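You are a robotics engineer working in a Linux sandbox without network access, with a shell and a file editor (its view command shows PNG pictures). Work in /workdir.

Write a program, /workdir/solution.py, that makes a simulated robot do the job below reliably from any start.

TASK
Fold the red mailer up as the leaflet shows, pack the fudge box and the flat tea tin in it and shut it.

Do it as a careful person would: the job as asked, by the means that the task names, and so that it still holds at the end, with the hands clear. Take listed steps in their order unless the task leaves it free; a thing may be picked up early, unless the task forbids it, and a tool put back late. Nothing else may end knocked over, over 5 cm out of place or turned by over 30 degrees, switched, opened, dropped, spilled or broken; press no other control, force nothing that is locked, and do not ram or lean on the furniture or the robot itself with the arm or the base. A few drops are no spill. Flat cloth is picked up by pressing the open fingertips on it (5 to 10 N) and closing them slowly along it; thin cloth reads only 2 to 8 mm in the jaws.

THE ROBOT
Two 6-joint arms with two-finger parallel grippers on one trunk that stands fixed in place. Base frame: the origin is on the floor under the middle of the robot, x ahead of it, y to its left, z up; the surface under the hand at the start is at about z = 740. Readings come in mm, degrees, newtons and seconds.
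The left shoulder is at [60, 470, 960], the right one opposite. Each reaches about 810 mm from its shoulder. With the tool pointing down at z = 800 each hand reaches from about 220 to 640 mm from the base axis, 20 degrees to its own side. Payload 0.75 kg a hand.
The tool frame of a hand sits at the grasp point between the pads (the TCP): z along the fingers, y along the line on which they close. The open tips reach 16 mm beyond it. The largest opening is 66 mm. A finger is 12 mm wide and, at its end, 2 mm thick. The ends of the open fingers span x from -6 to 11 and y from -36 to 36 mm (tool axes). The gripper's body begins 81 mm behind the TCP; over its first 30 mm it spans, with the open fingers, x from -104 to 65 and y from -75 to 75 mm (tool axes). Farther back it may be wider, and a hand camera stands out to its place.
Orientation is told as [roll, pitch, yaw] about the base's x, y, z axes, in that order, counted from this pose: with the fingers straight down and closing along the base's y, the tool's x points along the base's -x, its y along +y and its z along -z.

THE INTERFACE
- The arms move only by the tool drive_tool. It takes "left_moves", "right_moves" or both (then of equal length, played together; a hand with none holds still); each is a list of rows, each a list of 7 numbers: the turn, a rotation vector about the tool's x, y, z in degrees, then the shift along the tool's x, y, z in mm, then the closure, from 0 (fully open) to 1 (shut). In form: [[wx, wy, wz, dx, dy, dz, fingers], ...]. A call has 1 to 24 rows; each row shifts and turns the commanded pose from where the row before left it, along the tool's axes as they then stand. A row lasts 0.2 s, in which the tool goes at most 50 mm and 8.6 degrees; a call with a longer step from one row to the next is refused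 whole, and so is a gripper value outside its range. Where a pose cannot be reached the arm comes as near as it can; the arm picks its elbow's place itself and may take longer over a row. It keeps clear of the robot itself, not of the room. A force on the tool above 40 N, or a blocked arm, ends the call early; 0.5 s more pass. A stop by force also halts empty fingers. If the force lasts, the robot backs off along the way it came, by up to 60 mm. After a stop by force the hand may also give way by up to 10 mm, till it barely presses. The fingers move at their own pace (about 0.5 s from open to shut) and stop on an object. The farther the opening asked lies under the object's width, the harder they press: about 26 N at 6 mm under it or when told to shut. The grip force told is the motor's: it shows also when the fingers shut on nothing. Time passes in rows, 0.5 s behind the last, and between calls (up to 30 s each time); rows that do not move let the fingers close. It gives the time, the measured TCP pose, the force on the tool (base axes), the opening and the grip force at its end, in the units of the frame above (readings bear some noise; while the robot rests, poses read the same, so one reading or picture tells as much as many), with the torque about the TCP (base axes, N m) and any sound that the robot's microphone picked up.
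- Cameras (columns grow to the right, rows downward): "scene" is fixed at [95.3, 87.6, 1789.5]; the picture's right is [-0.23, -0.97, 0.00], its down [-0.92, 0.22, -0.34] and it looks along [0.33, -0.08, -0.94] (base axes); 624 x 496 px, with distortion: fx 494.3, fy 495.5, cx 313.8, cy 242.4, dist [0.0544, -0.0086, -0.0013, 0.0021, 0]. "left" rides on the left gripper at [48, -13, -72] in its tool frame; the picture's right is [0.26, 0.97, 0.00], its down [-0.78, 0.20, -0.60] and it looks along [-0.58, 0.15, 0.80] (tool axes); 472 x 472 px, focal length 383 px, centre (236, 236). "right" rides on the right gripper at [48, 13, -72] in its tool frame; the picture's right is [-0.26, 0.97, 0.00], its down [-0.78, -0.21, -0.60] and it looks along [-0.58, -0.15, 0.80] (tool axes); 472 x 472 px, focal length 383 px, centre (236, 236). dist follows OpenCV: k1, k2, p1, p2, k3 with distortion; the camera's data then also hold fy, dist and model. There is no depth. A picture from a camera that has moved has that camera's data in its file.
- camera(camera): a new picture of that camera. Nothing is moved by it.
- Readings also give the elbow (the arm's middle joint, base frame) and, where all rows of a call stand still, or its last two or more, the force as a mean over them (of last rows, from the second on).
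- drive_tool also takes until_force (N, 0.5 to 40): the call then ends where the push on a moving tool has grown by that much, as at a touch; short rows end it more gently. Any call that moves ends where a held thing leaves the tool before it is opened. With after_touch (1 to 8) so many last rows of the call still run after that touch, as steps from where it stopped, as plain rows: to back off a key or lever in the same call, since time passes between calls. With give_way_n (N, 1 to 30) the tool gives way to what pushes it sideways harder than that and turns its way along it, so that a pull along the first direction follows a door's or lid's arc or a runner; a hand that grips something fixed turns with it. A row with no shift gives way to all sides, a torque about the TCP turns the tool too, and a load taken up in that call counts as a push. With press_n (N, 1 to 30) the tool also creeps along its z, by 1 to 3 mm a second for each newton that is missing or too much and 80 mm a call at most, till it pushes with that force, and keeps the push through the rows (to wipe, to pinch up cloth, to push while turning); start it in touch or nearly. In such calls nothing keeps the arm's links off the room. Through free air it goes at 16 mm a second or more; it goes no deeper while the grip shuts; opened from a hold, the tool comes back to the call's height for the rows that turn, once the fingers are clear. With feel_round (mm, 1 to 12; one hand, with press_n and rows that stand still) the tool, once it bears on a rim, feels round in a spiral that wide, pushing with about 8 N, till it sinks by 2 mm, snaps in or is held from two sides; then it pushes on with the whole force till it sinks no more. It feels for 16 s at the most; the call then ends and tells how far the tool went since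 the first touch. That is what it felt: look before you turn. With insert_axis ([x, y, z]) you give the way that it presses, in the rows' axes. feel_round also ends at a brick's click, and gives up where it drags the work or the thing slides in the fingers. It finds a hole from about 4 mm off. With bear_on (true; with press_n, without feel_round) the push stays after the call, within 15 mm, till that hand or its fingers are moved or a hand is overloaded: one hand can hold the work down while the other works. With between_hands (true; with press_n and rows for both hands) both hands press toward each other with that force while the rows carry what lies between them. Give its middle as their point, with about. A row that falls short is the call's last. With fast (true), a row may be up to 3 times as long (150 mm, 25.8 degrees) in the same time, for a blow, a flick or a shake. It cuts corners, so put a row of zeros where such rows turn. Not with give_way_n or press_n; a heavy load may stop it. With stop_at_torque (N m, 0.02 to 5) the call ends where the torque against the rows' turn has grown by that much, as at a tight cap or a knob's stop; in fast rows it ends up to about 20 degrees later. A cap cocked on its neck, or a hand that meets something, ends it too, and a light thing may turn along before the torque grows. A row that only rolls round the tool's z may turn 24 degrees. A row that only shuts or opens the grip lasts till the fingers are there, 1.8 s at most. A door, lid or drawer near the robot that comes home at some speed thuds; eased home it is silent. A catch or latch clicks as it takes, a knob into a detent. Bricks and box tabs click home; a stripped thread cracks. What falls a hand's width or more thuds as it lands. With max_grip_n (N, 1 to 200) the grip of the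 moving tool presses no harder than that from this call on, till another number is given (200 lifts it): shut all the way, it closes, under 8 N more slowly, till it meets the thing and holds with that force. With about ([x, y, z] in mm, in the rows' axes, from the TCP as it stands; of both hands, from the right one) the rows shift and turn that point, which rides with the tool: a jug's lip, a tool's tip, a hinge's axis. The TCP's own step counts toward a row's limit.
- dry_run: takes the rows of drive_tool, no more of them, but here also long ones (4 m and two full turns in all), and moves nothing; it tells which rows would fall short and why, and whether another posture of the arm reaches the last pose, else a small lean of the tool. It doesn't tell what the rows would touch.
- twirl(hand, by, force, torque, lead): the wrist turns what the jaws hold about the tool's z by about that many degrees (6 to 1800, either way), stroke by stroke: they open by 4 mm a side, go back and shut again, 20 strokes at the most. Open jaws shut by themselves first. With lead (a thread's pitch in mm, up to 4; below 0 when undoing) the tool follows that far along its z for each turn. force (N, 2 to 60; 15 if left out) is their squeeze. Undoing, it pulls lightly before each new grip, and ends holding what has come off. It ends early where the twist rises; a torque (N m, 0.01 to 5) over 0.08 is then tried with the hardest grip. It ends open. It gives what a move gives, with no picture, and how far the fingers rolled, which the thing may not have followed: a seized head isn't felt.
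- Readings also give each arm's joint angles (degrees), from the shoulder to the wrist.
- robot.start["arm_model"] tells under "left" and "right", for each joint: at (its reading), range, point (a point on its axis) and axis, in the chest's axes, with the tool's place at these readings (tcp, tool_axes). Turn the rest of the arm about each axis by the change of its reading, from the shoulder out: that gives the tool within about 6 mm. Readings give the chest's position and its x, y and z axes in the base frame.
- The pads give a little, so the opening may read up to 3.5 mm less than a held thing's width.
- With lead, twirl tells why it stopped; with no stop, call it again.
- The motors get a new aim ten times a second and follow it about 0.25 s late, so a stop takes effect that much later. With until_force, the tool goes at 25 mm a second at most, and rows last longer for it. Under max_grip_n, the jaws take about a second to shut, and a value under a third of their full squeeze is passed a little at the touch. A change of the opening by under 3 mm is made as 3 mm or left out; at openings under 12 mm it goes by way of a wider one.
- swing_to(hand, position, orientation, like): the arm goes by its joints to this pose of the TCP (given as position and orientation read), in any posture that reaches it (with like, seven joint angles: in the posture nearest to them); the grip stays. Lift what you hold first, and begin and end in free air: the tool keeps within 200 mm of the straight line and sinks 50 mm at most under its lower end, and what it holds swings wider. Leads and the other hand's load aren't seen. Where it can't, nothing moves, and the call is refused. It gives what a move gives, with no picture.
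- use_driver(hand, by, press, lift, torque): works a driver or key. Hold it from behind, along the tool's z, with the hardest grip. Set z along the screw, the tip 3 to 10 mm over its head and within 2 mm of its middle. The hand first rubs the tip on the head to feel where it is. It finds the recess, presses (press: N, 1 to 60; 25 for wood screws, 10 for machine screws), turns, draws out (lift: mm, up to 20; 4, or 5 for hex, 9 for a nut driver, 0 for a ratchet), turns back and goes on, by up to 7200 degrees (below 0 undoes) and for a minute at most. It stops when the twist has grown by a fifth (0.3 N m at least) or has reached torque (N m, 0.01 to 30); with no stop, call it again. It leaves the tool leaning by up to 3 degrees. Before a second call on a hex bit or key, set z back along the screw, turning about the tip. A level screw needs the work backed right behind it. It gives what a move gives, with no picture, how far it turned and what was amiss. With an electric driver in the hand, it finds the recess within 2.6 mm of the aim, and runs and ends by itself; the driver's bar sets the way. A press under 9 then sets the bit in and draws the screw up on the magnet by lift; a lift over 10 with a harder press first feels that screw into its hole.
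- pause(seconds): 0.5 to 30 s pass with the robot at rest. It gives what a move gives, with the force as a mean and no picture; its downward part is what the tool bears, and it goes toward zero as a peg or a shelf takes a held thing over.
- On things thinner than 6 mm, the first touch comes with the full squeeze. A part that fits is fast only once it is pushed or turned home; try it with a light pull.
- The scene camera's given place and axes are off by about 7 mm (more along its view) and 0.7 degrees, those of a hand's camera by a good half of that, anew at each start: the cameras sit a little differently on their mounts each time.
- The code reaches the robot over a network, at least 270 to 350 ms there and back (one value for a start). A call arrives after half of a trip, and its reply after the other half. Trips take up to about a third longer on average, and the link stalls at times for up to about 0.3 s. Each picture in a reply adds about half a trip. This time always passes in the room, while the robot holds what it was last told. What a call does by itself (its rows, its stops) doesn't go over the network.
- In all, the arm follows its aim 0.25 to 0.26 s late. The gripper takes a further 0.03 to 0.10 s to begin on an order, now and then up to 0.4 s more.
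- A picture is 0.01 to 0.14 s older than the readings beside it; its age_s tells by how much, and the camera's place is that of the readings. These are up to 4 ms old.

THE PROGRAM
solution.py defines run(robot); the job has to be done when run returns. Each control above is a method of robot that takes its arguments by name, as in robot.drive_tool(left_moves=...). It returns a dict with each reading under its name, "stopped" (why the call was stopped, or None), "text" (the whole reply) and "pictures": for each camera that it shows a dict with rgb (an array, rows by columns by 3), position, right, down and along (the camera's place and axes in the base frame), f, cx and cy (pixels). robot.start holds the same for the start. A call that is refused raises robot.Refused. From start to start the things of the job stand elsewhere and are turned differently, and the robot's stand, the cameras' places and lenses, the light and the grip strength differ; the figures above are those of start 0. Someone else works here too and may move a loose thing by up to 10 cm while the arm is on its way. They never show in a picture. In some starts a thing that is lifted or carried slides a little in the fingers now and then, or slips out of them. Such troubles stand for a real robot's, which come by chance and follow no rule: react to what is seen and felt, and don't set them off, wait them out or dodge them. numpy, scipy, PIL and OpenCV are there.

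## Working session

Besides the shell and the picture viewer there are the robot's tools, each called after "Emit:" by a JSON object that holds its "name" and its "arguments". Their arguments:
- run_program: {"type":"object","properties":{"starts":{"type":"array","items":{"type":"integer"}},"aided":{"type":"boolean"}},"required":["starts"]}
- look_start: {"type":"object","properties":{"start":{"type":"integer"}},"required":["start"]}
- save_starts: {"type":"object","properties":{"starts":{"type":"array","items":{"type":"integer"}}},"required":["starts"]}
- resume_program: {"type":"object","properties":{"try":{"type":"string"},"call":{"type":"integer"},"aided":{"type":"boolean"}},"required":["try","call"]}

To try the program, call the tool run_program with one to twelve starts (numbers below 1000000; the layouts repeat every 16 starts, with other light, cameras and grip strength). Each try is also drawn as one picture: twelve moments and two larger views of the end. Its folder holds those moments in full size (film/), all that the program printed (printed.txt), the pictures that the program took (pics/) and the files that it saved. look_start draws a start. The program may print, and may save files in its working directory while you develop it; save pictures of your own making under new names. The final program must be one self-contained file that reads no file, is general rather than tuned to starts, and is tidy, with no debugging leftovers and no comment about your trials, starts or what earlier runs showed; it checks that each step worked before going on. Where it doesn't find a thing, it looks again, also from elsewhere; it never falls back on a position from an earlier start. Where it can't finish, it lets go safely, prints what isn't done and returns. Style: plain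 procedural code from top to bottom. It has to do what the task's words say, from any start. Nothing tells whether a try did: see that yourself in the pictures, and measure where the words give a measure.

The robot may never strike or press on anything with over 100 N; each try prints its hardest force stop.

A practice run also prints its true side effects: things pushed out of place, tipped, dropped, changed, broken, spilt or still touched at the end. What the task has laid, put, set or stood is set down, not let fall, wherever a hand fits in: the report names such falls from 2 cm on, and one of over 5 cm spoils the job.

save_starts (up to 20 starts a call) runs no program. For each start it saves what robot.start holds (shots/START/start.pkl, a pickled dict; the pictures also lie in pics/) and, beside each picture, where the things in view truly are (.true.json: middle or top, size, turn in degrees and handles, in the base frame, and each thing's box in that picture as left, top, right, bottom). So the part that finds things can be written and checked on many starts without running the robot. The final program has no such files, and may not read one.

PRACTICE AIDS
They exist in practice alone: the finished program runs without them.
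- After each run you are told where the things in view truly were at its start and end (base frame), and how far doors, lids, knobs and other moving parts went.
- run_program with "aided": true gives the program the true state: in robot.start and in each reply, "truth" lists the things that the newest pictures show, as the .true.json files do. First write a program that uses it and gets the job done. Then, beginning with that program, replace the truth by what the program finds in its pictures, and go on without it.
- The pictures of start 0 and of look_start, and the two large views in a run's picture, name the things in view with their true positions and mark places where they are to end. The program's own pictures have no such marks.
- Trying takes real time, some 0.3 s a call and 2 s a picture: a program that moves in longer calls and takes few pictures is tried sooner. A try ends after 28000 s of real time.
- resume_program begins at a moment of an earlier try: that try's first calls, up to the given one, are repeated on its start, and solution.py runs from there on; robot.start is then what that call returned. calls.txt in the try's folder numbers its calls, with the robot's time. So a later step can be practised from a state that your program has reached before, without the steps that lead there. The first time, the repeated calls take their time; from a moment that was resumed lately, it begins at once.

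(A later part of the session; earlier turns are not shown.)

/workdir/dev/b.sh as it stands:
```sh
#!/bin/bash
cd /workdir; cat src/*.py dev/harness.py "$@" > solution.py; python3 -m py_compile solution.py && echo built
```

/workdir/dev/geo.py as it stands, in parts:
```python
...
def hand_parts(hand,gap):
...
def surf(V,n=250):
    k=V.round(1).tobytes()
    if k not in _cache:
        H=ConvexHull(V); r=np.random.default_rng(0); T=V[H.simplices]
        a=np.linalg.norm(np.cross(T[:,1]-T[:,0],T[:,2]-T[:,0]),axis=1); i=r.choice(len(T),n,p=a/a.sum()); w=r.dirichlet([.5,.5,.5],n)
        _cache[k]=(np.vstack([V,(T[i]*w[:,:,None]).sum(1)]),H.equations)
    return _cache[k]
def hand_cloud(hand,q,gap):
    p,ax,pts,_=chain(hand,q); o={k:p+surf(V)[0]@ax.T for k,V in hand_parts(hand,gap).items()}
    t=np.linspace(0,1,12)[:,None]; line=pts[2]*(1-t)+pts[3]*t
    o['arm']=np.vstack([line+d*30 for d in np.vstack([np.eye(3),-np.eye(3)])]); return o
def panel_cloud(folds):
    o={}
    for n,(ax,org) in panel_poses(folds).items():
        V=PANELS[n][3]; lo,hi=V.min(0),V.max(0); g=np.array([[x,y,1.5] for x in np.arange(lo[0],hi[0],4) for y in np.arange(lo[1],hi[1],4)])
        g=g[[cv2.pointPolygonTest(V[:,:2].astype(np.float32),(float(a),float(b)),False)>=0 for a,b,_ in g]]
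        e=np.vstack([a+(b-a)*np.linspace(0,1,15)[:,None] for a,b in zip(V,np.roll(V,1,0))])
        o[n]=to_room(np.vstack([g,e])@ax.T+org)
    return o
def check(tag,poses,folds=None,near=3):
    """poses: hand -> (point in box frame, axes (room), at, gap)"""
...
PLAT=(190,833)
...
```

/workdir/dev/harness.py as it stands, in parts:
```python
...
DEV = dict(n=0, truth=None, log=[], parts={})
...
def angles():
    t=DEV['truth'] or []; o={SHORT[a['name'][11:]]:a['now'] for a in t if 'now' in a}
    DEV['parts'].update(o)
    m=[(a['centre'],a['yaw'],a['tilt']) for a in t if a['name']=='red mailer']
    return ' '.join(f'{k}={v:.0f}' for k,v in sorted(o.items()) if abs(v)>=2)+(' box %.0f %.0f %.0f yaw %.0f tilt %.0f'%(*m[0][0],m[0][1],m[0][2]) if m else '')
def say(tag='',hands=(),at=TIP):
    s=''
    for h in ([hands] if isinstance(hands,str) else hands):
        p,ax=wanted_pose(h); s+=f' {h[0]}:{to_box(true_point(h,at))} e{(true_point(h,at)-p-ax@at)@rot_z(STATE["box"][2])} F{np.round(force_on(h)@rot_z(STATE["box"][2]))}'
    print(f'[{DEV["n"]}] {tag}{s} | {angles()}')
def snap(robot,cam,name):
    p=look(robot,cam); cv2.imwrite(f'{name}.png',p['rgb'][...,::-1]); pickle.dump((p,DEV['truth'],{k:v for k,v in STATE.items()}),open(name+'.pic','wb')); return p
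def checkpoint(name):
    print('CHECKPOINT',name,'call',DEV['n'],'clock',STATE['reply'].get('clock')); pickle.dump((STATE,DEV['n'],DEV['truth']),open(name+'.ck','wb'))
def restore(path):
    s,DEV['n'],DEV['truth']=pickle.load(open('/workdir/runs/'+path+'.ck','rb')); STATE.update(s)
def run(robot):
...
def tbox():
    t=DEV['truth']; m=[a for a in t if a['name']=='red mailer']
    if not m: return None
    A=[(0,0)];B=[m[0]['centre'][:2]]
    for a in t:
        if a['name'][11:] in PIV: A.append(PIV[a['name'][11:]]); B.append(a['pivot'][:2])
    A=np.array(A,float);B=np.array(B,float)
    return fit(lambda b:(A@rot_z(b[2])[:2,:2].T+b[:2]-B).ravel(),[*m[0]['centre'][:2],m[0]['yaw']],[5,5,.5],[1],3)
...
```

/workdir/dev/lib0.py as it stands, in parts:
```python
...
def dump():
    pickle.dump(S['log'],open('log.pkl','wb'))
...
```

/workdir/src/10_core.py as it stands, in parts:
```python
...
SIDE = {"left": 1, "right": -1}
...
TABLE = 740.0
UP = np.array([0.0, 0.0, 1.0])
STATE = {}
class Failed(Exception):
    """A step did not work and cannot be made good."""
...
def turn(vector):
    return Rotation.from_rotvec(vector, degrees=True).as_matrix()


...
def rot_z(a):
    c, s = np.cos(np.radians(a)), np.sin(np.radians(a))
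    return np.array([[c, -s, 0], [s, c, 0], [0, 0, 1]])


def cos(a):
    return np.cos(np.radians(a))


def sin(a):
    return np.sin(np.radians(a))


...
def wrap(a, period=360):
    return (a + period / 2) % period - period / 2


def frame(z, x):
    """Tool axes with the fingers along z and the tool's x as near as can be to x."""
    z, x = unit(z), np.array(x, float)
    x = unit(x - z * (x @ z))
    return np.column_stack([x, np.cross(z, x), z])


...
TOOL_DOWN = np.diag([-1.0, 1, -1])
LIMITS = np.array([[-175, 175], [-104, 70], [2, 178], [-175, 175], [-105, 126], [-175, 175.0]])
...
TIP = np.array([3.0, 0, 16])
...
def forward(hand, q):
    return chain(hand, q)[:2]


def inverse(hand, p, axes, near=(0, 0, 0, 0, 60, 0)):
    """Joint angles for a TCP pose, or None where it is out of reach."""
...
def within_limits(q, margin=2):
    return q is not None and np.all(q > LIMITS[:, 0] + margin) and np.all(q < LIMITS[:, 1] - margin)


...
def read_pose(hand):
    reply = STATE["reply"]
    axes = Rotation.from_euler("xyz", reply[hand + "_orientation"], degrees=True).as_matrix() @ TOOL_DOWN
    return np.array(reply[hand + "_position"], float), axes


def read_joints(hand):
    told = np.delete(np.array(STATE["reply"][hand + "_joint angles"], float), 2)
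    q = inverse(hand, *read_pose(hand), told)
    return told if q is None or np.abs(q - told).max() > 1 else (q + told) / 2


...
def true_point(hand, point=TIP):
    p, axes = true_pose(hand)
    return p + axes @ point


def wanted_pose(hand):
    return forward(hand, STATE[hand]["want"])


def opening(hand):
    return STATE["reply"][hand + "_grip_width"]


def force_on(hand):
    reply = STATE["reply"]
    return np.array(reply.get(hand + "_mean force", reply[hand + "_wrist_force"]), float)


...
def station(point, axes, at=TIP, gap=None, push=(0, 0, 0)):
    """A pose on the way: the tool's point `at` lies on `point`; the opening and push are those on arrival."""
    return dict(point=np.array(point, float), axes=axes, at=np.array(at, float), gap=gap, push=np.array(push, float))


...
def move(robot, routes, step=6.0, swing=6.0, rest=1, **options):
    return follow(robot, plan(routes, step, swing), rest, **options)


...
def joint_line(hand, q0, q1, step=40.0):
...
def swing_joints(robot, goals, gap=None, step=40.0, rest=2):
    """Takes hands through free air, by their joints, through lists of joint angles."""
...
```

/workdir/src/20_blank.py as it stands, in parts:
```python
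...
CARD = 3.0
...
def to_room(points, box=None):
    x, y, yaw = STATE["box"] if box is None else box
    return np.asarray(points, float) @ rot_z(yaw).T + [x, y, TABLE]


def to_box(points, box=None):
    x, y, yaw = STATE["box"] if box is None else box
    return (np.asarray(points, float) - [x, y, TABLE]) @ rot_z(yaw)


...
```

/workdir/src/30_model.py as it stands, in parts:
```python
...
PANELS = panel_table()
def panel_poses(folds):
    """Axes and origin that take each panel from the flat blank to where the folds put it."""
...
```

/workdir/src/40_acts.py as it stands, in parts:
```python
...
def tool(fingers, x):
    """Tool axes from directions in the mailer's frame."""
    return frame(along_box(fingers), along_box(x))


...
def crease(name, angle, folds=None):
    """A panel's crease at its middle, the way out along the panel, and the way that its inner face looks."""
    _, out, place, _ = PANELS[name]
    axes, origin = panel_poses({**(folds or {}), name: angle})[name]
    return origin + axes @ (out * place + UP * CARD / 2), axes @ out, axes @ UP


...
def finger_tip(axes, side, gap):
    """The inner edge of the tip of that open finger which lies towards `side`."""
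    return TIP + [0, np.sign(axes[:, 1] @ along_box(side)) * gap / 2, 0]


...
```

View /tmp/a.png

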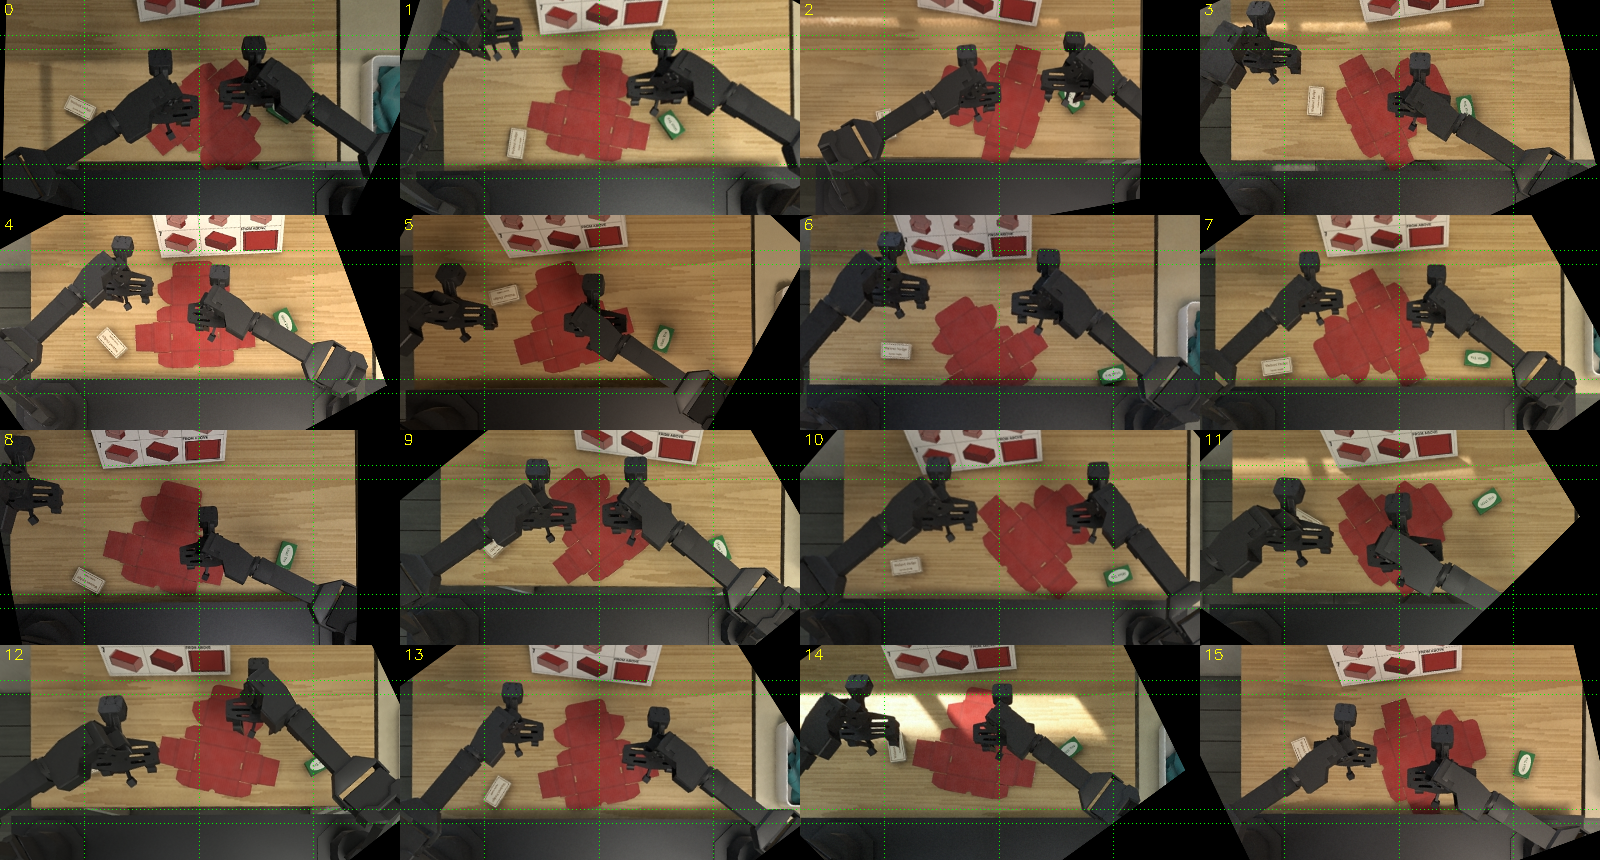

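```bash
cd /workdir && cat > /tmp/g1.py <<'E'
exec(open('/workdir/dev/geo.py').read())
STATE['box']=np.array([350,0,-130.])
H=tool([-.45,-.35,-1],[0,-1,0])
print('front')
for x in ([1,0,0],[-1,0,0]):
  ax=tool([0,.12,-1],x); at=finger_tip(ax,[0,-1,0],56)
  for th in (0,80): check(f'prise {th}',{'left':([-40,-51.5-58*cos(th),58*sin(th)],ax,at,56),'right':([-40,95,3],H,TIP,0)},{'front':th})
  at=finger_tip(ax,[0,-1,0],36)
  for th in (110,157): check(f'sweep {th}',{'left':([-40,-51.5-46*cos(th),3+46*sin(th)],ax,at,36),'right':([-40,95,3],H,TIP,0)},{'front':th})
print('ear')
L=tool([.4,-.1,-1],[0,-1,0])
for x in ([0,1,0],[0,-1,0]):
  ax=tool([-.12,0,-1],x); at=finger_tip(ax,[1,0,0],56)
  for th in (0,80): check(f'prise {th}',{'right':([85+47*cos(th),76,47*sin(th)],ax,at,56),'left':([-50,76,3],L,TIP,0)},{'front':87,'right back ear':th})
def ear_grip(B,E,phi,deep=10,r=35):
    piv,out,face=crease('right back ear',E,{'back':B}); hp,up,_=crease('back',B)
    u=out*cos(phi)+up*sin(phi); xx=out*sin(phi)-up*cos(phi)
    return hp+[85,0,0]+up*r+out*deep,tool(-u,xx)
STATE['right']['want']=np.array([-45,0,120,0,-25,0.])
L=tool([.45,0,-1],[0,-1,0])
for B,E,phi in ((0,45,0),(30,40,15),(60,25,28),(90,0,30),(120,-25,28),(140,-38,20),(157,-42,12)):
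    p,ax=ear_grip(B,E,phi); check(f'grip {B}',{'right':(p,ax,TIP,24 if B in(0,90) else 3),'left':([-185,20,3],L,TIP,0)},{'front':87,'right back ear':E,'back':B})
E
python3 /tmp/g1.py
```

```text
front
prise 0 | l q[ 57.  36.  99.  -3.  39. 110.] low 91(cam) plat 47 xmax 392 [f+~front -2] | r q[41. 50. 77. 36. 38. 51.] low 49(rail) plat 161 xmax 548 || hands 82 rail/cam
prise 80 | l q[ 56.  36.  85.  -2.  53. 107.] low 148(cam) plat 84 xmax 428 | r q[41. 50. 77. 36. 38. 51.] low 49(rail) plat 161 xmax 548 || hands 55 f-/cam
sweep 110 | l q[ 55.  40.  80.  -2.  54. 106.] low 136(cam) plat 96 xmax 441 | r q[41. 50. 77. 36. 38. 51.] low 49(rail) plat 161 xmax 548 || hands 37 rail/cam
sweep 157 | l q[ 54.  47.  72.  -2.  55. 106.] low 110(cam) plat 116 xmax 461 | r q[41. 50. 77. 36. 38. 51.] low 49(rail) plat 161 xmax 548 || hands 14 rail/cam
prise 0 | l q[ 58.  36.  99.  -3.  39. -69.] low 87(cam) plat 25 xmax 369 [f-~front -2] | r q[41. 50. 77. 36. 38. 51.] low 49(rail) plat 161 xmax 548 || hands 82 rail/cam
prise 80 | l q[ 56.  36.  84.  -2.  53. -72.] low 145(cam) plat 65 xmax 406 | r q[41. 50. 77. 36. 38. 51.] low 49(rail) plat 161 xmax 548 || hands 53 rail/cam
sweep 110 | l q[ 56.  40.  80.  -2.  54. -73.] low 133(cam) plat 74 xmax 418 | r q[41. 50. 77. 36. 38. 51.] low 49(rail) plat 161 xmax 548 || hands 33 rail/cam
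sweep 157 | l q[ 55.  47.  71.  -2.  55. -74.] low 107(cam) plat 90 xmax 438 | r q[41. 50. 77. 36. 38. 51.] low 49(rail) plat 161 xmax 548 || hands 1 rail/cam
ear
prise 0 | r q[ 51.  33. 104.  -0.  36. -89.] low 87(cam) plat 44 xmax 391 left UNREACH
prise 80 | r q[ 51.  33.  93.  -0.  47. -89.] low 134(cam) plat 70 xmax 416 left UNREACH
prise 0 | r q[ 50.  33. 104.  -0.  36.  90.] low 91(cam) plat 84 xmax 431 left UNREACH
prise 80 | r q[50. 33. 93. -0. 47. 90.] low 137(cam) plat 109 xmax 456 left UNREACH
grip 0 | r q[ 48.  31. 130.  -3. -26.  91.] low 24(rail) plat 38 xmax 405 | l q[ 30.  58.  58.  25.  71. -20.] low 61(rail) plat 182 xmax 622 || hands 263 rail/f+
grip 30 | r q[ 53.  29. 132.  15. -30.  56.] low 35(rail) plat 30 xmax 388 | l q[ 30.  58.  58.  25.  71. -20.] low 61(rail) plat 182 xmax 622 || hands 266 rail/f+
grip 60 | r q[ 56.  29. 134.  17. -38.  29.] low 44(cam) plat 24 xmax 369 | l q[ 30.  58.  58.  25.  71. -20.] low 61(rail) plat 182 xmax 622 || hands 261 rail/f+
grip 90 | r q[ 56.  32. 137.   7. -49.  -2.] low 27(cam) plat 6 xmax 341 | l q[ 30.  58.  58.  25.  71. -20.] low 61(rail) plat 182 xmax 622 || hands 262 rail/f+
grip 120 | r q[ 55.  29. 135.  -2. -38. -34.] low 33(cam) plat 1 xmax 343 | l q[ 30.  58.  58.  25.  71. -20.] low 61(rail) plat 182 xmax 622 || hands 261 rail/f-
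grip 140 | r q[ 56.  28. 132.  -4. -29. -52.] low 42(rail) plat 0 xmax 339 | l q[ 30.  58.  58.  25.  71. -20.] low 61(rail) plat 182 xmax 622 || hands 262 rail/f-
grip 157 | r q[ 59.  29. 131.   6. -27. -73.] low 33(rail) plat -2 xmax 323 | l q[ 30.  58.  58.  25.  71. -20.] low 61(rail) plat 182 xmax 622 || hands 265 rail/f-
```

```bash
cd /workdir && cat > /tmp/g1.py <<'E'
exec(open('/workdir/dev/geo.py').read())
STATE['box']=np.array([330,10,-92.])
print('ear')
L=tool([.45,.2,-1],[0,-1,0])
for x in ([0,-1,0],):
  ax=tool([-.12,0,-1],x); at=finger_tip(ax,[1,0,0],56)
  for th in (0,80): check(f'prise {th}',{'right':([85+47*cos(th),76,47*sin(th)],ax,at,56),'left':([-50,76,3],L,TIP,0)},{'front':87,'right back ear':th})
def ear_grip(B,E,phi,deep=10,r=35):
    piv,out,face=crease('right back ear',E,{'back':B}); hp,up,_=crease('back',B)
    u=out*cos(phi)+up*sin(phi); xx=out*sin(phi)-up*cos(phi)
    return hp+[85,0,0]+up*r+out*deep,tool(-u,xx)
STATE['right']['want']=np.array([45,20,120,-90,-45,130.])
L=tool([.45,0,-1],[0,-1,0])
for B,E,phi in ((0,45,0),(30,40,15),(60,25,28),(90,0,30),(120,-25,28),(140,-38,20),(157,-42,12)):
    p,ax=ear_grip(B,E,phi); check(f'grip {B}',{'right':(p,ax,TIP,24 if B in(0,90) else 3),'left':([-185,20,3],L,TIP,0)},{'front':87,'right back ear':E,'back':B})
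print('pos branch')
STATE['right']['want']=np.array([45,20,120,90,45,-50.])
for B,E,phi in ((0,45,0),(30,40,15),(60,25,28),(90,0,30),(120,-25,28),(140,-38,20),(157,-42,12)):
    p,ax=ear_grip(B,E,phi); check(f'grip {B}',{'right':(p,ax,TIP,24 if B in(0,90) else 3)})
E
python3 /tmp/g1.py
```

```text
ear
prise 0 | r q[45. 43. 84.  6. 48. 43.] low 91(cam) plat 150 xmax 510 | l q[46. 40. 95. 26. 22. 24.] low 57(rail) plat 136 xmax 497 || hands 64 rail/rail
prise 80 | r q[48. 43. 73.  5. 58. 48.] low 137(cam) plat 151 xmax 511 | l q[46. 40. 95. 26. 22. 24.] low 57(rail) plat 136 xmax 497 || hands 35 rail/rail
grip 0 | r q[ 34.  42. 102. -98. -36. 145.] low 24(rail) plat 151 xmax 518 | l q[ 32.  29. 119.  49.  28. -13.] low 61(rail) plat 105 xmax 466 || hands 263 rail/f+
grip 30 | r q[ 35.  38. 109. -83. -33. 110.] low 35(rail) plat 135 xmax 502 | l q[ 32.  29. 119.  49.  28. -13.] low 61(rail) plat 105 xmax 466 || hands 266 rail/f+
grip 60 | r q[ 35.  37. 114. -73. -38.  70.] low 44(cam) plat 122 xmax 467 | l q[ 32.  29. 119.  49.  28. -13.] low 61(rail) plat 105 xmax 466 || hands 261 rail/f+
grip 90 | r q[ 32.  39. 114. -73. -48.  30.] low 27(cam) plat 109 xmax 451 | l q[ 32.  29. 119.  49.  28. -13.] low 61(rail) plat 105 xmax 466 || hands 262 rail/f+
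grip 120 | r q[ 34.  37. 112. -86. -44.   5.] low 33(cam) plat 96 xmax 439 | l q[ 32.  29. 119.  49.  28. -13.] low 61(rail) plat 105 xmax 466 || hands 261 rail/f-
grip 140 | r q[ 36.  36. 112. -93. -41.  -9.] low 42(rail) plat 70 xmax 418 | l q[ 32.  29. 119.  49.  28. -13.] low 61(rail) plat 105 xmax 466 || hands 262 rail/f-
grip 157 | r q[ 38.  36. 114. -88. -37. -26.] low 33(rail) plat 53 xmax 413 | l q[ 32.  29. 119.  49.  28. -13.] low 61(rail) plat 105 xmax 466 || hands 265 rail/f-
pos branch
grip 0 | r q[ 34.  42. 102.  82.  36. -35.] low 24(rail) plat 151 xmax 518
grip 30 | r q[ 35.  38. 109.  97.  33. -70.] low 35(rail) plat 135 xmax 502
grip 60 | r q[  35.   37.  114.  107.   38. -110.] low 44(cam) plat 122 xmax 467
grip 90 | r q[  32.   39.  114.  107.   48. -150.] low 27(cam) plat 109 xmax 451
grip 120 | r q[  34.   37.  112.   94.   44. -175.] LIMIT low 33(cam) plat 96 xmax 439
grip 140 | r q[ 36.  36. 112.  87.  41. 171.] low 42(rail) plat 70 xmax 418
grip 157 | r q[ 38.  36. 114.  92.  37. 154.] low 33(rail) plat 53 xmax 413
```

```bash
cd /workdir && cat > src/40_acts.py <<'E'


# ---------------------------------------------------------------- working on the mailer

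def along_box(v):
    return rot_z(STATE["box"][2]) @ np.array(v, float)


def tool(fingers, x):
    """Tool axes from directions in the mailer's frame."""
    return frame(along_box(fingers), along_box(x))


def spot(point, axes, at=TIP, gap=None, push=(0, 0, 0)):
    """A station in the mailer's frame."""
    return station(to_room(point), axes, at, gap, along_box(push))


def shifted(goal, by=(0, 0, 0), back=0.0, **changes):
    """A station without its push, moved in the mailer's frame and drawn back along the fingers."""
    return dict(goal, **{"point": goal["point"] + along_box(by) - back * goal["axes"][:, 2], "push": np.zeros(3), **changes})


def here(hand):
    return station(true_point(hand), wanted_pose(hand)[1])


def tip_place(hand, at=TIP):
    return to_box(true_point(hand, at))


def bent(name, angle):
    """The folds with one panel at an angle; an inner wall shares its angle with the narrow wall top."""
    if name.endswith("inner"):
        return {**STATE["folds"], name: angle / 2, name.replace("inner", "top"): angle / 2}
    return {**STATE["folds"], name: angle}


def crease(name, folds):
    """A panel's crease at its middle, the way out along the panel, and the way that its inner face looks."""
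    _, out, place, _ = PANELS[name]
    axes, origin = panel_poses(folds)[name]
    return origin + axes @ (out * place + UP * CARD / 2), axes @ out, axes @ UP


def travel(robot, hand, goal, near=(0, 0, 0, 0, 60, 0)):
    """Takes a free hand to a station by its joints, with the wrist in the posture nearest to `near`."""
    q = inverse(hand, goal["point"] - goal["axes"] @ goal["at"], goal["axes"], near)
    if not within_limits(q):
        raise Failed(f"the {hand} arm cannot reach {np.round(goal['point'])}")
    if q[4] * STATE[hand]["want"][4] < 150:
        swing_to(robot, hand, q)
    return swing_joints(robot, {hand: [q]}, gap=goal["gap"])


def lowest_corner(axes):
    """The corner of the shut fingertips that touches a level surface first."""
    return TIP - np.sign(axes[2]) * [5, 1.5, 0] * np.minimum(1, np.abs(axes[2]) * 20)


def finger_tip(axes, side, gap):
    """The inner edge of the tip of that open finger which lies towards `side`."""
    return TIP + [0, np.sign(axes[:, 1] @ along_box(side)) * gap / 2, 0]


def hold_down(robot, hand, place, axes, force=8.0, above=70.0):
    goal = spot([*place, CARD], axes, lowest_corner(axes), gap=0.0)
    travel(robot, hand, shifted(goal, above * UP))
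    move(robot, {hand: [shifted(goal, 12 * UP)]}, step=15, rest=0)
    return move(robot, {hand: [goal, dict(goal, push=-force * UP)]}, step=4)


def lift_off(robot, hands, by=70.0):
    return move(robot, {hand: [shifted(here(hand), k * UP) for k in (0, 8, by)] for hand in hands}, step=15)


def shove(robot, places, goal):
    """Presses two fingertips on flat card and slides the mailer to a new place and turn."""
    box, axes = STATE["box"], {hand: frame([-0.1, -0.45 * SIDE[hand], -1], [-1, 0, 0]) for hand in SIDE}
    middle, change = np.append(np.mean(list(places.values()), axis=0), 0), wrap(goal[2] - box[2])
    routes = {hand: [] for hand in SIDE}
    for k in np.linspace(0, 1, int(abs(change) / 6) + 2):
        centre = (1 - k) * to_room(middle) + k * to_room(middle, goal)
        for hand in SIDE:
            point = centre + rot_z(box[2] + k * change) @ ([*places[hand], CARD] - middle)
            routes[hand].append(station(point, axes[hand], lowest_corner(axes[hand]), 0.0, -5 * UP))
    for hand in SIDE:
        travel(robot, hand, shifted(routes[hand][0], 80 * UP))
    move(robot, {hand: [shifted(routes[hand][0], 12 * UP)] for hand in SIDE}, step=15, rest=0)
    move(robot, {hand: [shifted(routes[hand][0]), routes[hand][0]] for hand in SIDE}, step=4)
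    move(robot, routes, step=12)
    STATE["box"] = np.array(goal, float)
    lift_off(robot, SIDE, 80)


def prise_up(robot, hand, name, length, beside, x, top=80.0):
    """Butts an upright fingertip against the edge of a flat panel and lets friction take the panel up."""
    pivot, out, _ = crease(name, bent(name, 0))
    axes = tool(-UP - 0.12 * out, x)
    at = finger_tip(axes, out, 56)
    edge = (pivot + beside + out * length) * [1, 1, 0]
    travel(robot, hand, spot(edge + 6 * out + 70 * UP, axes, at, 56.0))
    move(robot, {hand: [spot(edge + 6 * out + 8 * UP, axes, at)]}, step=15, rest=0)
    move(robot, {hand: [spot(edge + 4 * out, axes, at, push=-2 * UP), spot(edge, axes, at, push=-8 * out - 2 * UP)]}, step=3)
    say("edge", hand, at)
    beside = beside + out * np.clip((tip_place(hand, at) - edge) @ out, -4, 1)
    route = []
    for angle in np.linspace(0, top, 12)[1:]:
        pivot, way, face = crease(name, bent(name, angle))
        route.append(spot(pivot + beside + way * length - face, axes, at, push=-8 * cos(angle) * out - 5 * sin(angle) * UP))
    move(robot, {hand: route}, step=7, rest=0)
    say("top", hand, at)
    return move(robot, {hand: [spot(pivot + beside + way * (length + 16), axes, at)]}, step=6)


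def fold_over(robot, hand, name, length, beside, x, top, force):
    """Takes a raised panel over its crease with the inner face of one finger, a little below its edge."""
    out = PANELS[name][1]
    axes, route = tool(-UP - 0.12 * out, x), []
    for angle in np.linspace(18, top, int(top / 9)):
        pivot, way, face = crease(name, bent(name, angle))
        gap = np.interp(angle, [40, 70, 110, 150], [50, 30, 30, 0])
        point = pivot + beside - face * CARD / 2 + (way * length - 12 * UP if angle < 90 else way * (length - 12))
        route.append(spot(point, axes, finger_tip(axes, out, gap), gap, face * force * angle / top))
    move(robot, {hand: [shifted(route[0], 8 * out + 60 * UP), shifted(route[0], 8 * out + 5 * UP)]}, step=12, rest=0)
    move(robot, {hand: route}, step=7)
    say("over", hand, route[-1]["at"])
    return route
E
cat > dev/dry.py <<'E'
"""python3 dev/dry.py exp.py : runs main() against an ideal robot and reports clearances"""
import sys
exec(open('/workdir/dev/geo.py').read()); exec(open('/workdir/dev/harness.py').read())
exec(open(sys.argv[1]).read())
_pc={}
def clouds():
    k=(tuple(sorted(STATE.get('folds',{}).items())),tuple(STATE['box']))
    if k not in _pc: _pc[k]=panel_cloud(STATE.get('folds',{}))
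    return _pc[k]
WORST={}
def note(k,d):
    WORST[k]=min(WORST.get(k,1e9),d)
def row_check(qs,moving):
    cl={h:hand_cloud(h,q,g) for h,(q,g) in qs.items()}
    for h in moving:
        q,gap=qs[h]; p,ax=forward(h,q); A=np.vstack(list(cl[h].values()))
        for k,v in cl[h].items(): note(f'{h[0]}.{k[0] if k[0]=="f" else k}~table',v[:,2].min()-TABLE+(11 if k[0]=='f' else 0))
        note(f'{h[0]}~plat',np.maximum(A[:,0]-PLAT[0],A[:,2]-PLAT[1]).min()); note(f'{h[0]}~leaflet',(600+0.2*(A[:,2]-TABLE)-A[:,0]).min())
        note(f'{h[0]}~lim',min((q-LIMITS[:,0]).min(),(LIMITS[:,1]-q).min())+3); note(f'{h[0]}~sing',abs(q[4])-3); note(f'{h[0]}~reach',q[2]-25)
        for n,C in clouds().items():
            if C[:,2].max()<TABLE+4: continue
            L=(C-p)@ax
            for k,V in hand_parts(h,gap).items():
                E=surf(V)[1]; note(f'{h[0]}.{k[0] if k[0]=="f" else k}~{n}',(L@E[:,:3].T+E[:,3]).max(1).min()-1.5+(10 if k[0]=='f' else 0))
    if np.linalg.norm(forward('left',qs['left'][0])[0]-forward('right',qs['right'][0])[0])<400:
        note('hands',cKDTree(np.vstack(list(cl['left'].values()))).query(np.vstack(list(cl['right'].values())))[0].min()-10)
def sync():
    r=STATE['reply']=dict(STATE['reply'],stopped=None)
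    for h in SIDE:
        q=STATE[h]['want']-STATE[h]['offset']; p,ax=forward(h,q)
        r[h+'_position']=p; r[h+'_orientation']=Rotation.from_matrix(ax@TOOL_DOWN).as_euler('xyz',degrees=True); r[h+'_joint angles']=np.insert(q,2,0); r[h+'_grip_width']=max(STATE[h]['gap'],2.)
def follow(robot,paths,rest=1,**o):
    n=max(len(p) for p in paths.values()); DEV['n']+=n
    for i in range(n):
        for h,p in paths.items(): q,g,f=p[min(i,len(p)-1)]; STATE[h].update(want=q,gap=g,push=f)
        if i%2==0 or i==n-1: row_check({h:(STATE[h]['want'],STATE[h]['gap']) for h in SIDE},paths)
    sync(); return True
def swing_to(robot,hand,q):
    follow(robot,{hand:[(x,STATE[hand]['gap'],np.zeros(3)) for x in joint_line(hand,STATE[hand]['want'],q)]}); WORST.pop(hand[0]+'~sing',0)
def say(tag='',hands=(),at=None):
    print(f'{tag:12s}',' '.join(f'{k}:{d-(10 if ".f~" in k else 0):.0f}' for k,d in WORST.items() if d<8),*[STATE[h]['want'].round() for h in ([hands] if isinstance(hands,str) else hands)] if '-q' in sys.argv else []); WORST.clear()
def nop(*a,**k): return True
track=snap=checkpoint=look=settle=nop
def seen(robot,**k): STATE['folds'].update({a.replace('_',' '):b for a,b in k.items()})
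class Fake:
    def __getattr__(s,n): return lambda **k: STATE['reply']
main(Fake()); say('end')
E
cat >> dev/harness.py <<'E'
LONG={'F':'front','B':'back','LID':'lid','TUCK':'tuck'}
for _s in ('left','right'):
    for _a,_b in (('front ear','fe'),('back ear','be'),('outer','out'),('top','top'),('inner','in'),('wing','wing')): LONG[_s[0].upper()+_b]=_s+' '+_a
def seen(robot,**k):
    """truth stands in for vision; k = expected (for dry runs)"""
    angles(); track(); STATE['folds'].update({LONG[a]:b for a,b in DEV['parts'].items()})
E
cat > dev/e12.py <<'E'
def ear_grip(B,E,gap=None,force=0.0):
    phi=np.interp(B,[0,60,120,157],[0,28,28,12])
    folds={'back':B,'right back ear':E}
    _,out,_=crease('right back ear',folds); hp,up,face=crease('back',folds)
    return spot(hp+[85,0,0]+up*35+out*10,tool(-out*cos(phi)-up*sin(phi),out*sin(phi)-up*cos(phi)),gap=gap,push=face*force)
def main(robot):
    restore('009_start13/cal'); STATE['folds']={}; seen(robot)
    c=np.array([0,35]); goal=np.array([350,0,-128.]); ch=wrap(goal[2]-STATE['box'][2])
    d=(rot_z(-STATE['box'][2]-ch/2)@[0,95,0])[:2]
    shove(robot,{'left':c+d,'right':c-d},goal); seen(robot); say('slid'); print(STATE['box'])
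    hold_down(robot,'right',[-40,100],tool([-.5,-.45,-1],[0,-1,0]),9); say('hold','right')
    prise_up(robot,'left','front',58.3,[-40,0,0],[1,0,0]); say('free','left')
    route=fold_over(robot,'left','front',58.3,[-40,0,0],[1,0,0],157,3)
    move(robot,{'left':[shifted(r) for r in route[:-8:-2]]+[shifted(route[-8],[0,-10,30])]},step=10); say('rest','left')
    seen(robot,front=87); lift_off(robot,SIDE,80); say('up')
    shove(robot,{'left':[-120,20],'right':[120,20]},[330,10,-92]); seen(robot); say('slid'); print(STATE['box'])
    checkpoint('front')
    hold_down(robot,'left',[-50,76],tool([.45,.2,-1],[0,-1,0]),9); say('hold','left')
    prise_up(robot,'right','right back ear',46.8,[0,76,0],[0,-1,0],92); say('free','right'); seen(robot,right_back_ear=46)
    lift_off(robot,SIDE,80); checkpoint('ear')
    hold_down(robot,'left',[-185,20],tool([.45,0,-1],[0,-1,0]),8); say('hold','left'); seen(robot)
    E=STATE['folds']['right back ear']; g=ear_grip(0,E,24.)
    travel(robot,'right',shifted(g,[0,0,60],55),[30,50,85,-100,-40,141])
    move(robot,{'right':[shifted(g,back=55)]},step=12); move(robot,{'right':[g]},step=6); say('around','right')
    move(robot,{'right':[dict(g,gap=0.)]},step=2,rest=3); say('grip','right'); print(opening('right'))
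    Es=lambda B: np.degrees(np.arctan(np.tan(np.radians(np.interp(B,[0,90],[E,45])))*cos(B)))
    b0=0
    for B in (45,90,125,157):
        move(robot,{'right':[ear_grip(b,Es(b),force=4*b/157) for b in np.linspace(b0,B,7)[1:]]},step=4); b0=B
        seen(robot,back=B,right_back_ear=Es(B)); say(f'wall {B} {Es(B):.0f}','right')
    snap(robot,'scene','s1')
    move(robot,{'right':[ear_grip(b,Es(b)) for b in np.linspace(157,88,9)[1:]]},step=5); seen(robot,back=88,right_back_ear=0); say('back','right')
    g=ear_grip(88,0,gap=24.)
    move(robot,{'right':[g,shifted(g,back=70)]},step=6); say('free','right')
    snap(robot,'scene','s2'); checkpoint('end')
E
time python3 dev/dry.py dev/e12.py
```

```text
slid         
[ 350.    0. -128.]
hold         
edge         
top          
free         
over         
rest         
up           
slid         l.f~left front ear:-9
[330.  10. -92.]
hold         
edge         
top          
free         
hold         
around       
grip         
2.0
wall 45 36   r.f~right back ear:-7
wall 90 0    r.f~right back ear:-7
wall 125 -30 r.f~right back ear:-7
wall 157 -43 r.f~right back ear:-8
back         r.f~right back ear:-7
free         
end          
real	0m2.011s
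user	0m2.027s
sys	0m0.129s
```

```bash
cd /workdir && sed -i "s/{'left':\[-120,20\],'right':\[120,20\]}/{'left':[-70,35],'right':[70,35]}/" dev/e12.py && python3 dev/dry.py dev/e12.py | grep -v '^\w* *$'; dev/b.sh dev/e12.py
```

```text
[ 350.    0. -128.]
slid         l.f~front:-8 l.f~left front ear:-12
[330.  10. -92.]
2.0
wall 45 36   r.f~right back ear:-7
wall 90 0    r.f~right back ear:-7
wall 125 -30 r.f~right back ear:-7
wall 157 -43 r.f~right back ear:-8
back         r.f~right back ear:-7
built
```

Emit:
{"name": "resume_program", "arguments": {"try": "runs/009_start13", "call": 39, "aided": true}}

```text
start 13: the program ran to its end; ended at 227 s after 50 calls; force stops 0; side effects: gift mailer left inner is still touched; picture: runs/018_start13/film.png
truly, at the start (base frame, mm): red mailer middle [330.0, -1.0, 741.0], turned -79.0 degrees; fudge box middle [269.0, 352.0, 748.0], turned 148.0 degrees; red mailer inside top [334.0, 0.0, 743.0], turned -79.0 degrees; flat tea tin middle [351.0, -321.0, 748.0], turned 112.0 degrees; red mailer left back ear middle [387.0, 120.0, 741.0], turned to 0.0 degrees (shut 90.0, open 0.0); red mailer left lid wing middle [468.0, 126.0, 741.0], turned to 0.0 degrees (shut 90.0, open 0.0); red mailer left inner wall middle [295.0, 177.0, 741.0], turned to -0.0 degrees (shut 90.0, open 0.0); red mailer right outer wall middle [353.0, -116.0, 741.0], turned to -0.0 degrees (shut 90.0, open 0.0); red mailer left wall top middle [301.0, 146.0, 741.0], turned to -0.0 degrees (shut 90.0, open 0.0); red mailer right wall top middle [360.0, -148.0, 741.0], turned to -0.0 degrees (shut 90.0, open 0.0); red mailer right front ear middle [274.0, -122.0, 741.0], turned to -0.0 degrees (shut 90.0, open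 0.0); red mailer right inner wall middle [366.0, -179.0, 741.0], turned to -0.0 degrees (shut 90.0, open 0.0); red mailer left outer wall middle [308.0, 114.0, 741.0], turned to -0.0 degrees (shut 90.0, open 0.0); red mailer right back ear middle [429.0, -91.0, 741.0], turned to 0.0 degrees (shut 90.0, open 0.0); red mailer front wall middle [252.0, -17.0, 741.0], turned to 0.0 degrees (shut 90.0, open 0.0); red mailer back wall middle [410.0, 15.0, 741.0], turned to -0.0 degrees (shut 90.0, open 0.0)
truly, at the end (base frame, mm): red mailer middle [330.0, 12.0, 742.0], turned -110.0 degrees; fudge box middle [269.0, 352.0, 748.0], turned 148.0 degrees; red mailer inside top [334.0, 10.0, 743.0], turned -110.0 degrees; flat tea tin middle [351.0, -321.0, 748.0], turned 112.0 degrees; red mailer left inner wall middle [392.0, 182.0, 741.0], turned to 0.4 degrees (shut 90.0, open 0.0); red mailer left wall top middle [381.0, 153.0, 741.0], turned to -0.3 degrees (shut 90.0, open 0.0); red mailer right lid wing middle [374.0, -108.0, 845.0], turned to 0.1 degrees (shut 90.0, open 0.0); red mailer right back ear middle [350.0, -110.0, 768.0], turned to 0.2 degrees (shut 90.0, open 0.0); red mailer left outer wall middle [370.0, 122.0, 742.0], turned to -0.1 degrees (shut 90.0, open 0.0); red mailer left back ear middle [423.0, 92.0, 768.0], turned to -1.3 degrees (shut 90.0, open 0.0); red mailer right inner wall middle [269.0, -159.0, 742.0], turned to 0.0 degrees (shut 90.0, open 0.0); red mailer right wall top middle [280.0, -130.0, 742.0], turned to 0.1 degrees (shut 90.0, open 0.0); red mailer right outer wall middle [291.0, -99.0, 742.0], turned to 0.4 degrees (shut 90.0, open 0.0); red mailer left front ear middle [292.0, 139.0, 742.0], turned to 1.4 degrees (shut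 90.0, open 0.0); red mailer left lid wing middle [440.0, 76.0, 846.0], turned to 0.3 degrees (shut 90.0, open 0.0); red mailer right front ear middle [220.0, -63.0, 742.0], turned to 1.3 degrees (shut 90.0, open 0.0)
truly, parts that move: red mailer left back ear turns from 90 (shut) to 0 (open) degrees: 0 at the start, -7.8 to 0.3 on the way, -1.3 at the end; red mailer left lid wing turns from 90 (shut) to 0 (open) degrees: 0 at the start, 0 to 0.4 on the way, 0.3 at the end; red mailer left inner wall turns from 90 (shut) to 0 (open) degrees: -0 at the start, -0 to 2.4 on the way, 0.4 at the end; red mailer right outer wall turns from 90 (shut) to 0 (open) degrees: -0 at the start, -0 to 1.6 on the way, 0.4 at the end; red mailer left wall top turns from 90 (shut) to 0 (open) degrees: -0 at the start, -0.3 to 1.5 on the way, -0.3 at the end; red mailer right wall top turns from 90 (shut) to 0 (open) degrees: -0 at the start, -0 to 0.1 on the way, 0.1 at the end; red mailer right front ear turns from 90 (shut) to 0 (open) degrees: -0 at the start, -0 to 1.4 on the way, 1.3 at the end; red mailer right inner wall turns from 90 (shut) to 0 (open) degrees: -0 at the start, -0 to 0.1 on the way, 0 at the end
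[45] slid |  box 357 -9 742 yaw -119 tilt 0
[ 354.8   -6.3 -118.7]
[48] hold r:[-39.8  99.3   6. ] e[0.7 4.  0.6] F[ 5.  1. 15.] |  box 357 -9 742 yaw -119 tilt 0
[51] edge l:[ -41.8 -107.8    1.4] e[-1.8  2.   1.4] F[ -2. -11.   2.] |  box 357 -9 742 yaw -119 tilt 0
[52] top l:[-43.7 -64.6  52. ] e[-3.7 -3.9 -6.8] F[-1. -3.  0.] |  box 368 -19 742 yaw -117 tilt 0
[53] free l:[-40.2 -34.   77.4] e[-0.2  0.6 -0.6] F[ 0.  2. -2.] |  box 368 -19 742 yaw -117 tilt 0
[56] over l:[-41.3 -11.4  17.6] e[-1.3 -1.9 -3.4] F[-2. -4.  1.] |  box 367 -19 742 yaw -117 tilt 0
[57] rest l:[-39.9 -43.2  77.4] e[ 0.1 -0.1 -2. ] F[ 2.  3. -1.] |  box 367 -19 742 yaw -117 tilt 0
[58] up |  box 365 -19 742 yaw -117 tilt 0
[64] slid |  box 349 8 742 yaw -104 tilt 0
[ 346.8   10.3 -103.7]
CHECKPOINT front call 64 clock 161.3
[67] hold l:[-49.   79.5   4. ] e[-0.  -1.4 -0.5] F[-2. -3. 13.] |  box 349 7 742 yaw -104 tilt 0
[70] edge r:[131.3  75.7   1.3] e[-0.5 -0.3  1.3] F[13. -3.  4.] |  box 349 7 742 yaw -104 tilt 0
[71] top r:[86.6 76.3 49.1] e[2.7 0.3 0.8] F[ 5. -2. 10.] | Rbe=89 box 350 7 742 yaw -104 tilt 0
[72] free r:[54.7 76.6 69.3] e[0.2 0.6 1.7] F[ 0.  0. -2.] | Rbe=44 box 350 7 742 yaw -104 tilt 0
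CHECKPOINT ear call 73 clock 183.3
[76] hold l:[-185.1   19.3    3.1] e[-1.5 -0.7 -0.5] F[-2. -2. 12.] | Rbe=44 box 349 8 742 yaw -104 tilt 0
[80] around r:[92.6 87.8 10.6] e[0.5 1.3 2.1] F[11. -5. 12.] | Rbe=44 box 350 7 742 yaw -104 tilt 0
[81] grip r:[91.2 87.   8. ] e[-0.9  0.5 -0.4] F[ 5. -2.  6.] | Rbe=44 box 350 7 742 yaw -104 tilt 0
2.0
[82] wall 45 35 r:[90.7 81.6 36.7] e[-1.   4.4  6.4] F[-6.  5. -1.] | B=19 Lfe=2 Lout=3 Rbe=34 box 346 8 752 yaw -105 tilt 5
[83] wall 90 0 r:[94.3 53.  33.2] e[ 0.9 -2.6 -3.3] F[ 3. -1.  2.] | B=88 box 343 8 742 yaw -106 tilt 0
[84] wall 125 -30 r:[93.5 41.4 30.2] e[ 0.9 -2.7 -2.8] F[-3.  2. -3.] | B=122 Lin=2 Lout=-5 Rbe=-32 box 338 10 743 yaw -108 tilt 1
[85] wall 157 -43 r:[92.5 32.  25.8] e[1.2 3.3 4.4] F[-4.  4.  3.] | B=141 Lbe=-6 Lin=2 Lout=-5 Rbe=-40 box 333 11 743 yaw -109 tilt 1
[87] back r:[95.1 48.6 35. ] e[ 0.1 -3.8 -1.5] F[-2.  0.  1.] | B=88
[88] free r:[157.1  54.5  69.3] e[ 0.3  0.6 -0. ] F[-2.  1. -3.] | 
CHECKPOINT end call 89 clock 226.7
```

View /workdir/runs/018_start13/film.png

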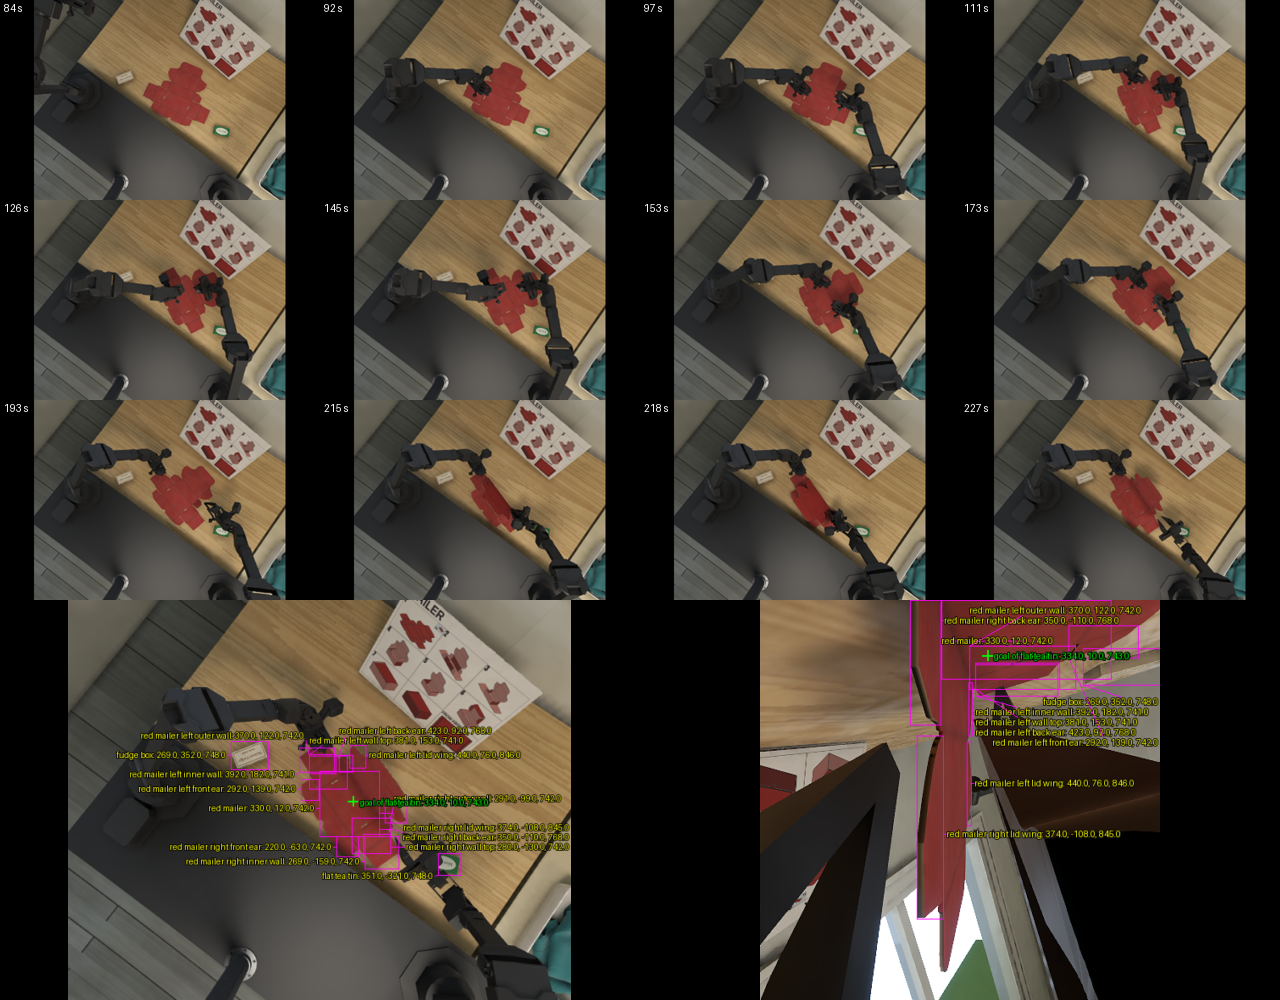

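```bash
cd /workdir && python3 - <<'E'
s=open('dev/harness.py').read()
s=s.replace("""    print(f'[{DEV["n"]}] {tag}{s} | {angles()}')""","""    print(f'[{DEV["n"]}] {tag}{s} | {angles()}'); pickle.dump((STATE,DEV['n'],DEV['truth'],DEV['parts']),open(f'{DEV["n"]}.ck','wb'))""")
s=s.replace("pickle.dump((STATE,DEV['n'],DEV['truth']),open(name+'.ck','wb'))","pickle.dump((STATE,DEV['n'],DEV['truth'],DEV['parts']),open(name+'.ck','wb'))")
s=s.replace("s,DEV['n'],DEV['truth']=pickle.load(open('/workdir/runs/'+path+'.ck','rb')); STATE.update(s)","s,DEV['n'],DEV['truth'],*p=pickle.load(open('/workdir/runs/'+path+'.ck','rb')); STATE.update(s); DEV['parts'].update(*p)")
s+='''
def tpos(h,at=TIP):
    b=tbox()
    return to_box(true_point(h,at),b+STATE['gauge']) if b is not None else None
def stepwise(robot,routes,tag='',**k):
    for i in range(max(map(len,routes.values()))):
        move(robot,{h:[r[i]] for h,r in routes.items()},rest=0,**k)
        s=''
        for h in SIDE:
            at=routes[h][i]['at'] if h in routes else TIP; p,ax=wanted_pose(h)
            s+=f' {h[0]}:{tpos(h,at)} e{(true_point(h,at)-p-ax@at)@rot_z(STATE["box"][2])} F{np.round(force_on(h)@rot_z(STATE["box"][2]))}'
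        print(f'{tag}{i}{s} | {angles()}')
'''
open('dev/harness.py','w').write(s)
s=open('src/40_acts.py').read()
s=s.replace("    move(robot, routes, step=12)\n","    stepwise(robot, routes, step=12)\n").replace("    move(robot, {hand: route}, step=7, rest=0)\n","    stepwise(robot, {hand: route}, step=7)\n")
open('/tmp/acts_dbg.py','w').write(s)
E
cat > dev/e13.py <<'E'
def main(robot):
    restore('009_start13/cal'); STATE['folds']={}; seen(robot)
    c=np.array([0,35]); goal=np.array([350,0,-128.]); ch=wrap(goal[2]-STATE['box'][2])
    d=(rot_z(-STATE['box'][2]-ch/2)@[0,95,0])[:2]; print(c+d,c-d)
    shove(robot,{'left':c+d,'right':c-d},goal); seen(robot); say('slid'); print(STATE['box'])
    hold_down(robot,'right',[-40,100],tool([-.5,-.45,-1],[0,-1,0]),9); say('hold','right')
    prise_up(robot,'left','front',58.3,[-40,0,0],[1,0,0]); say('free','left')
E
dev/b.sh /tmp/acts_dbg.py dev/e13.py
```

```text
built
```

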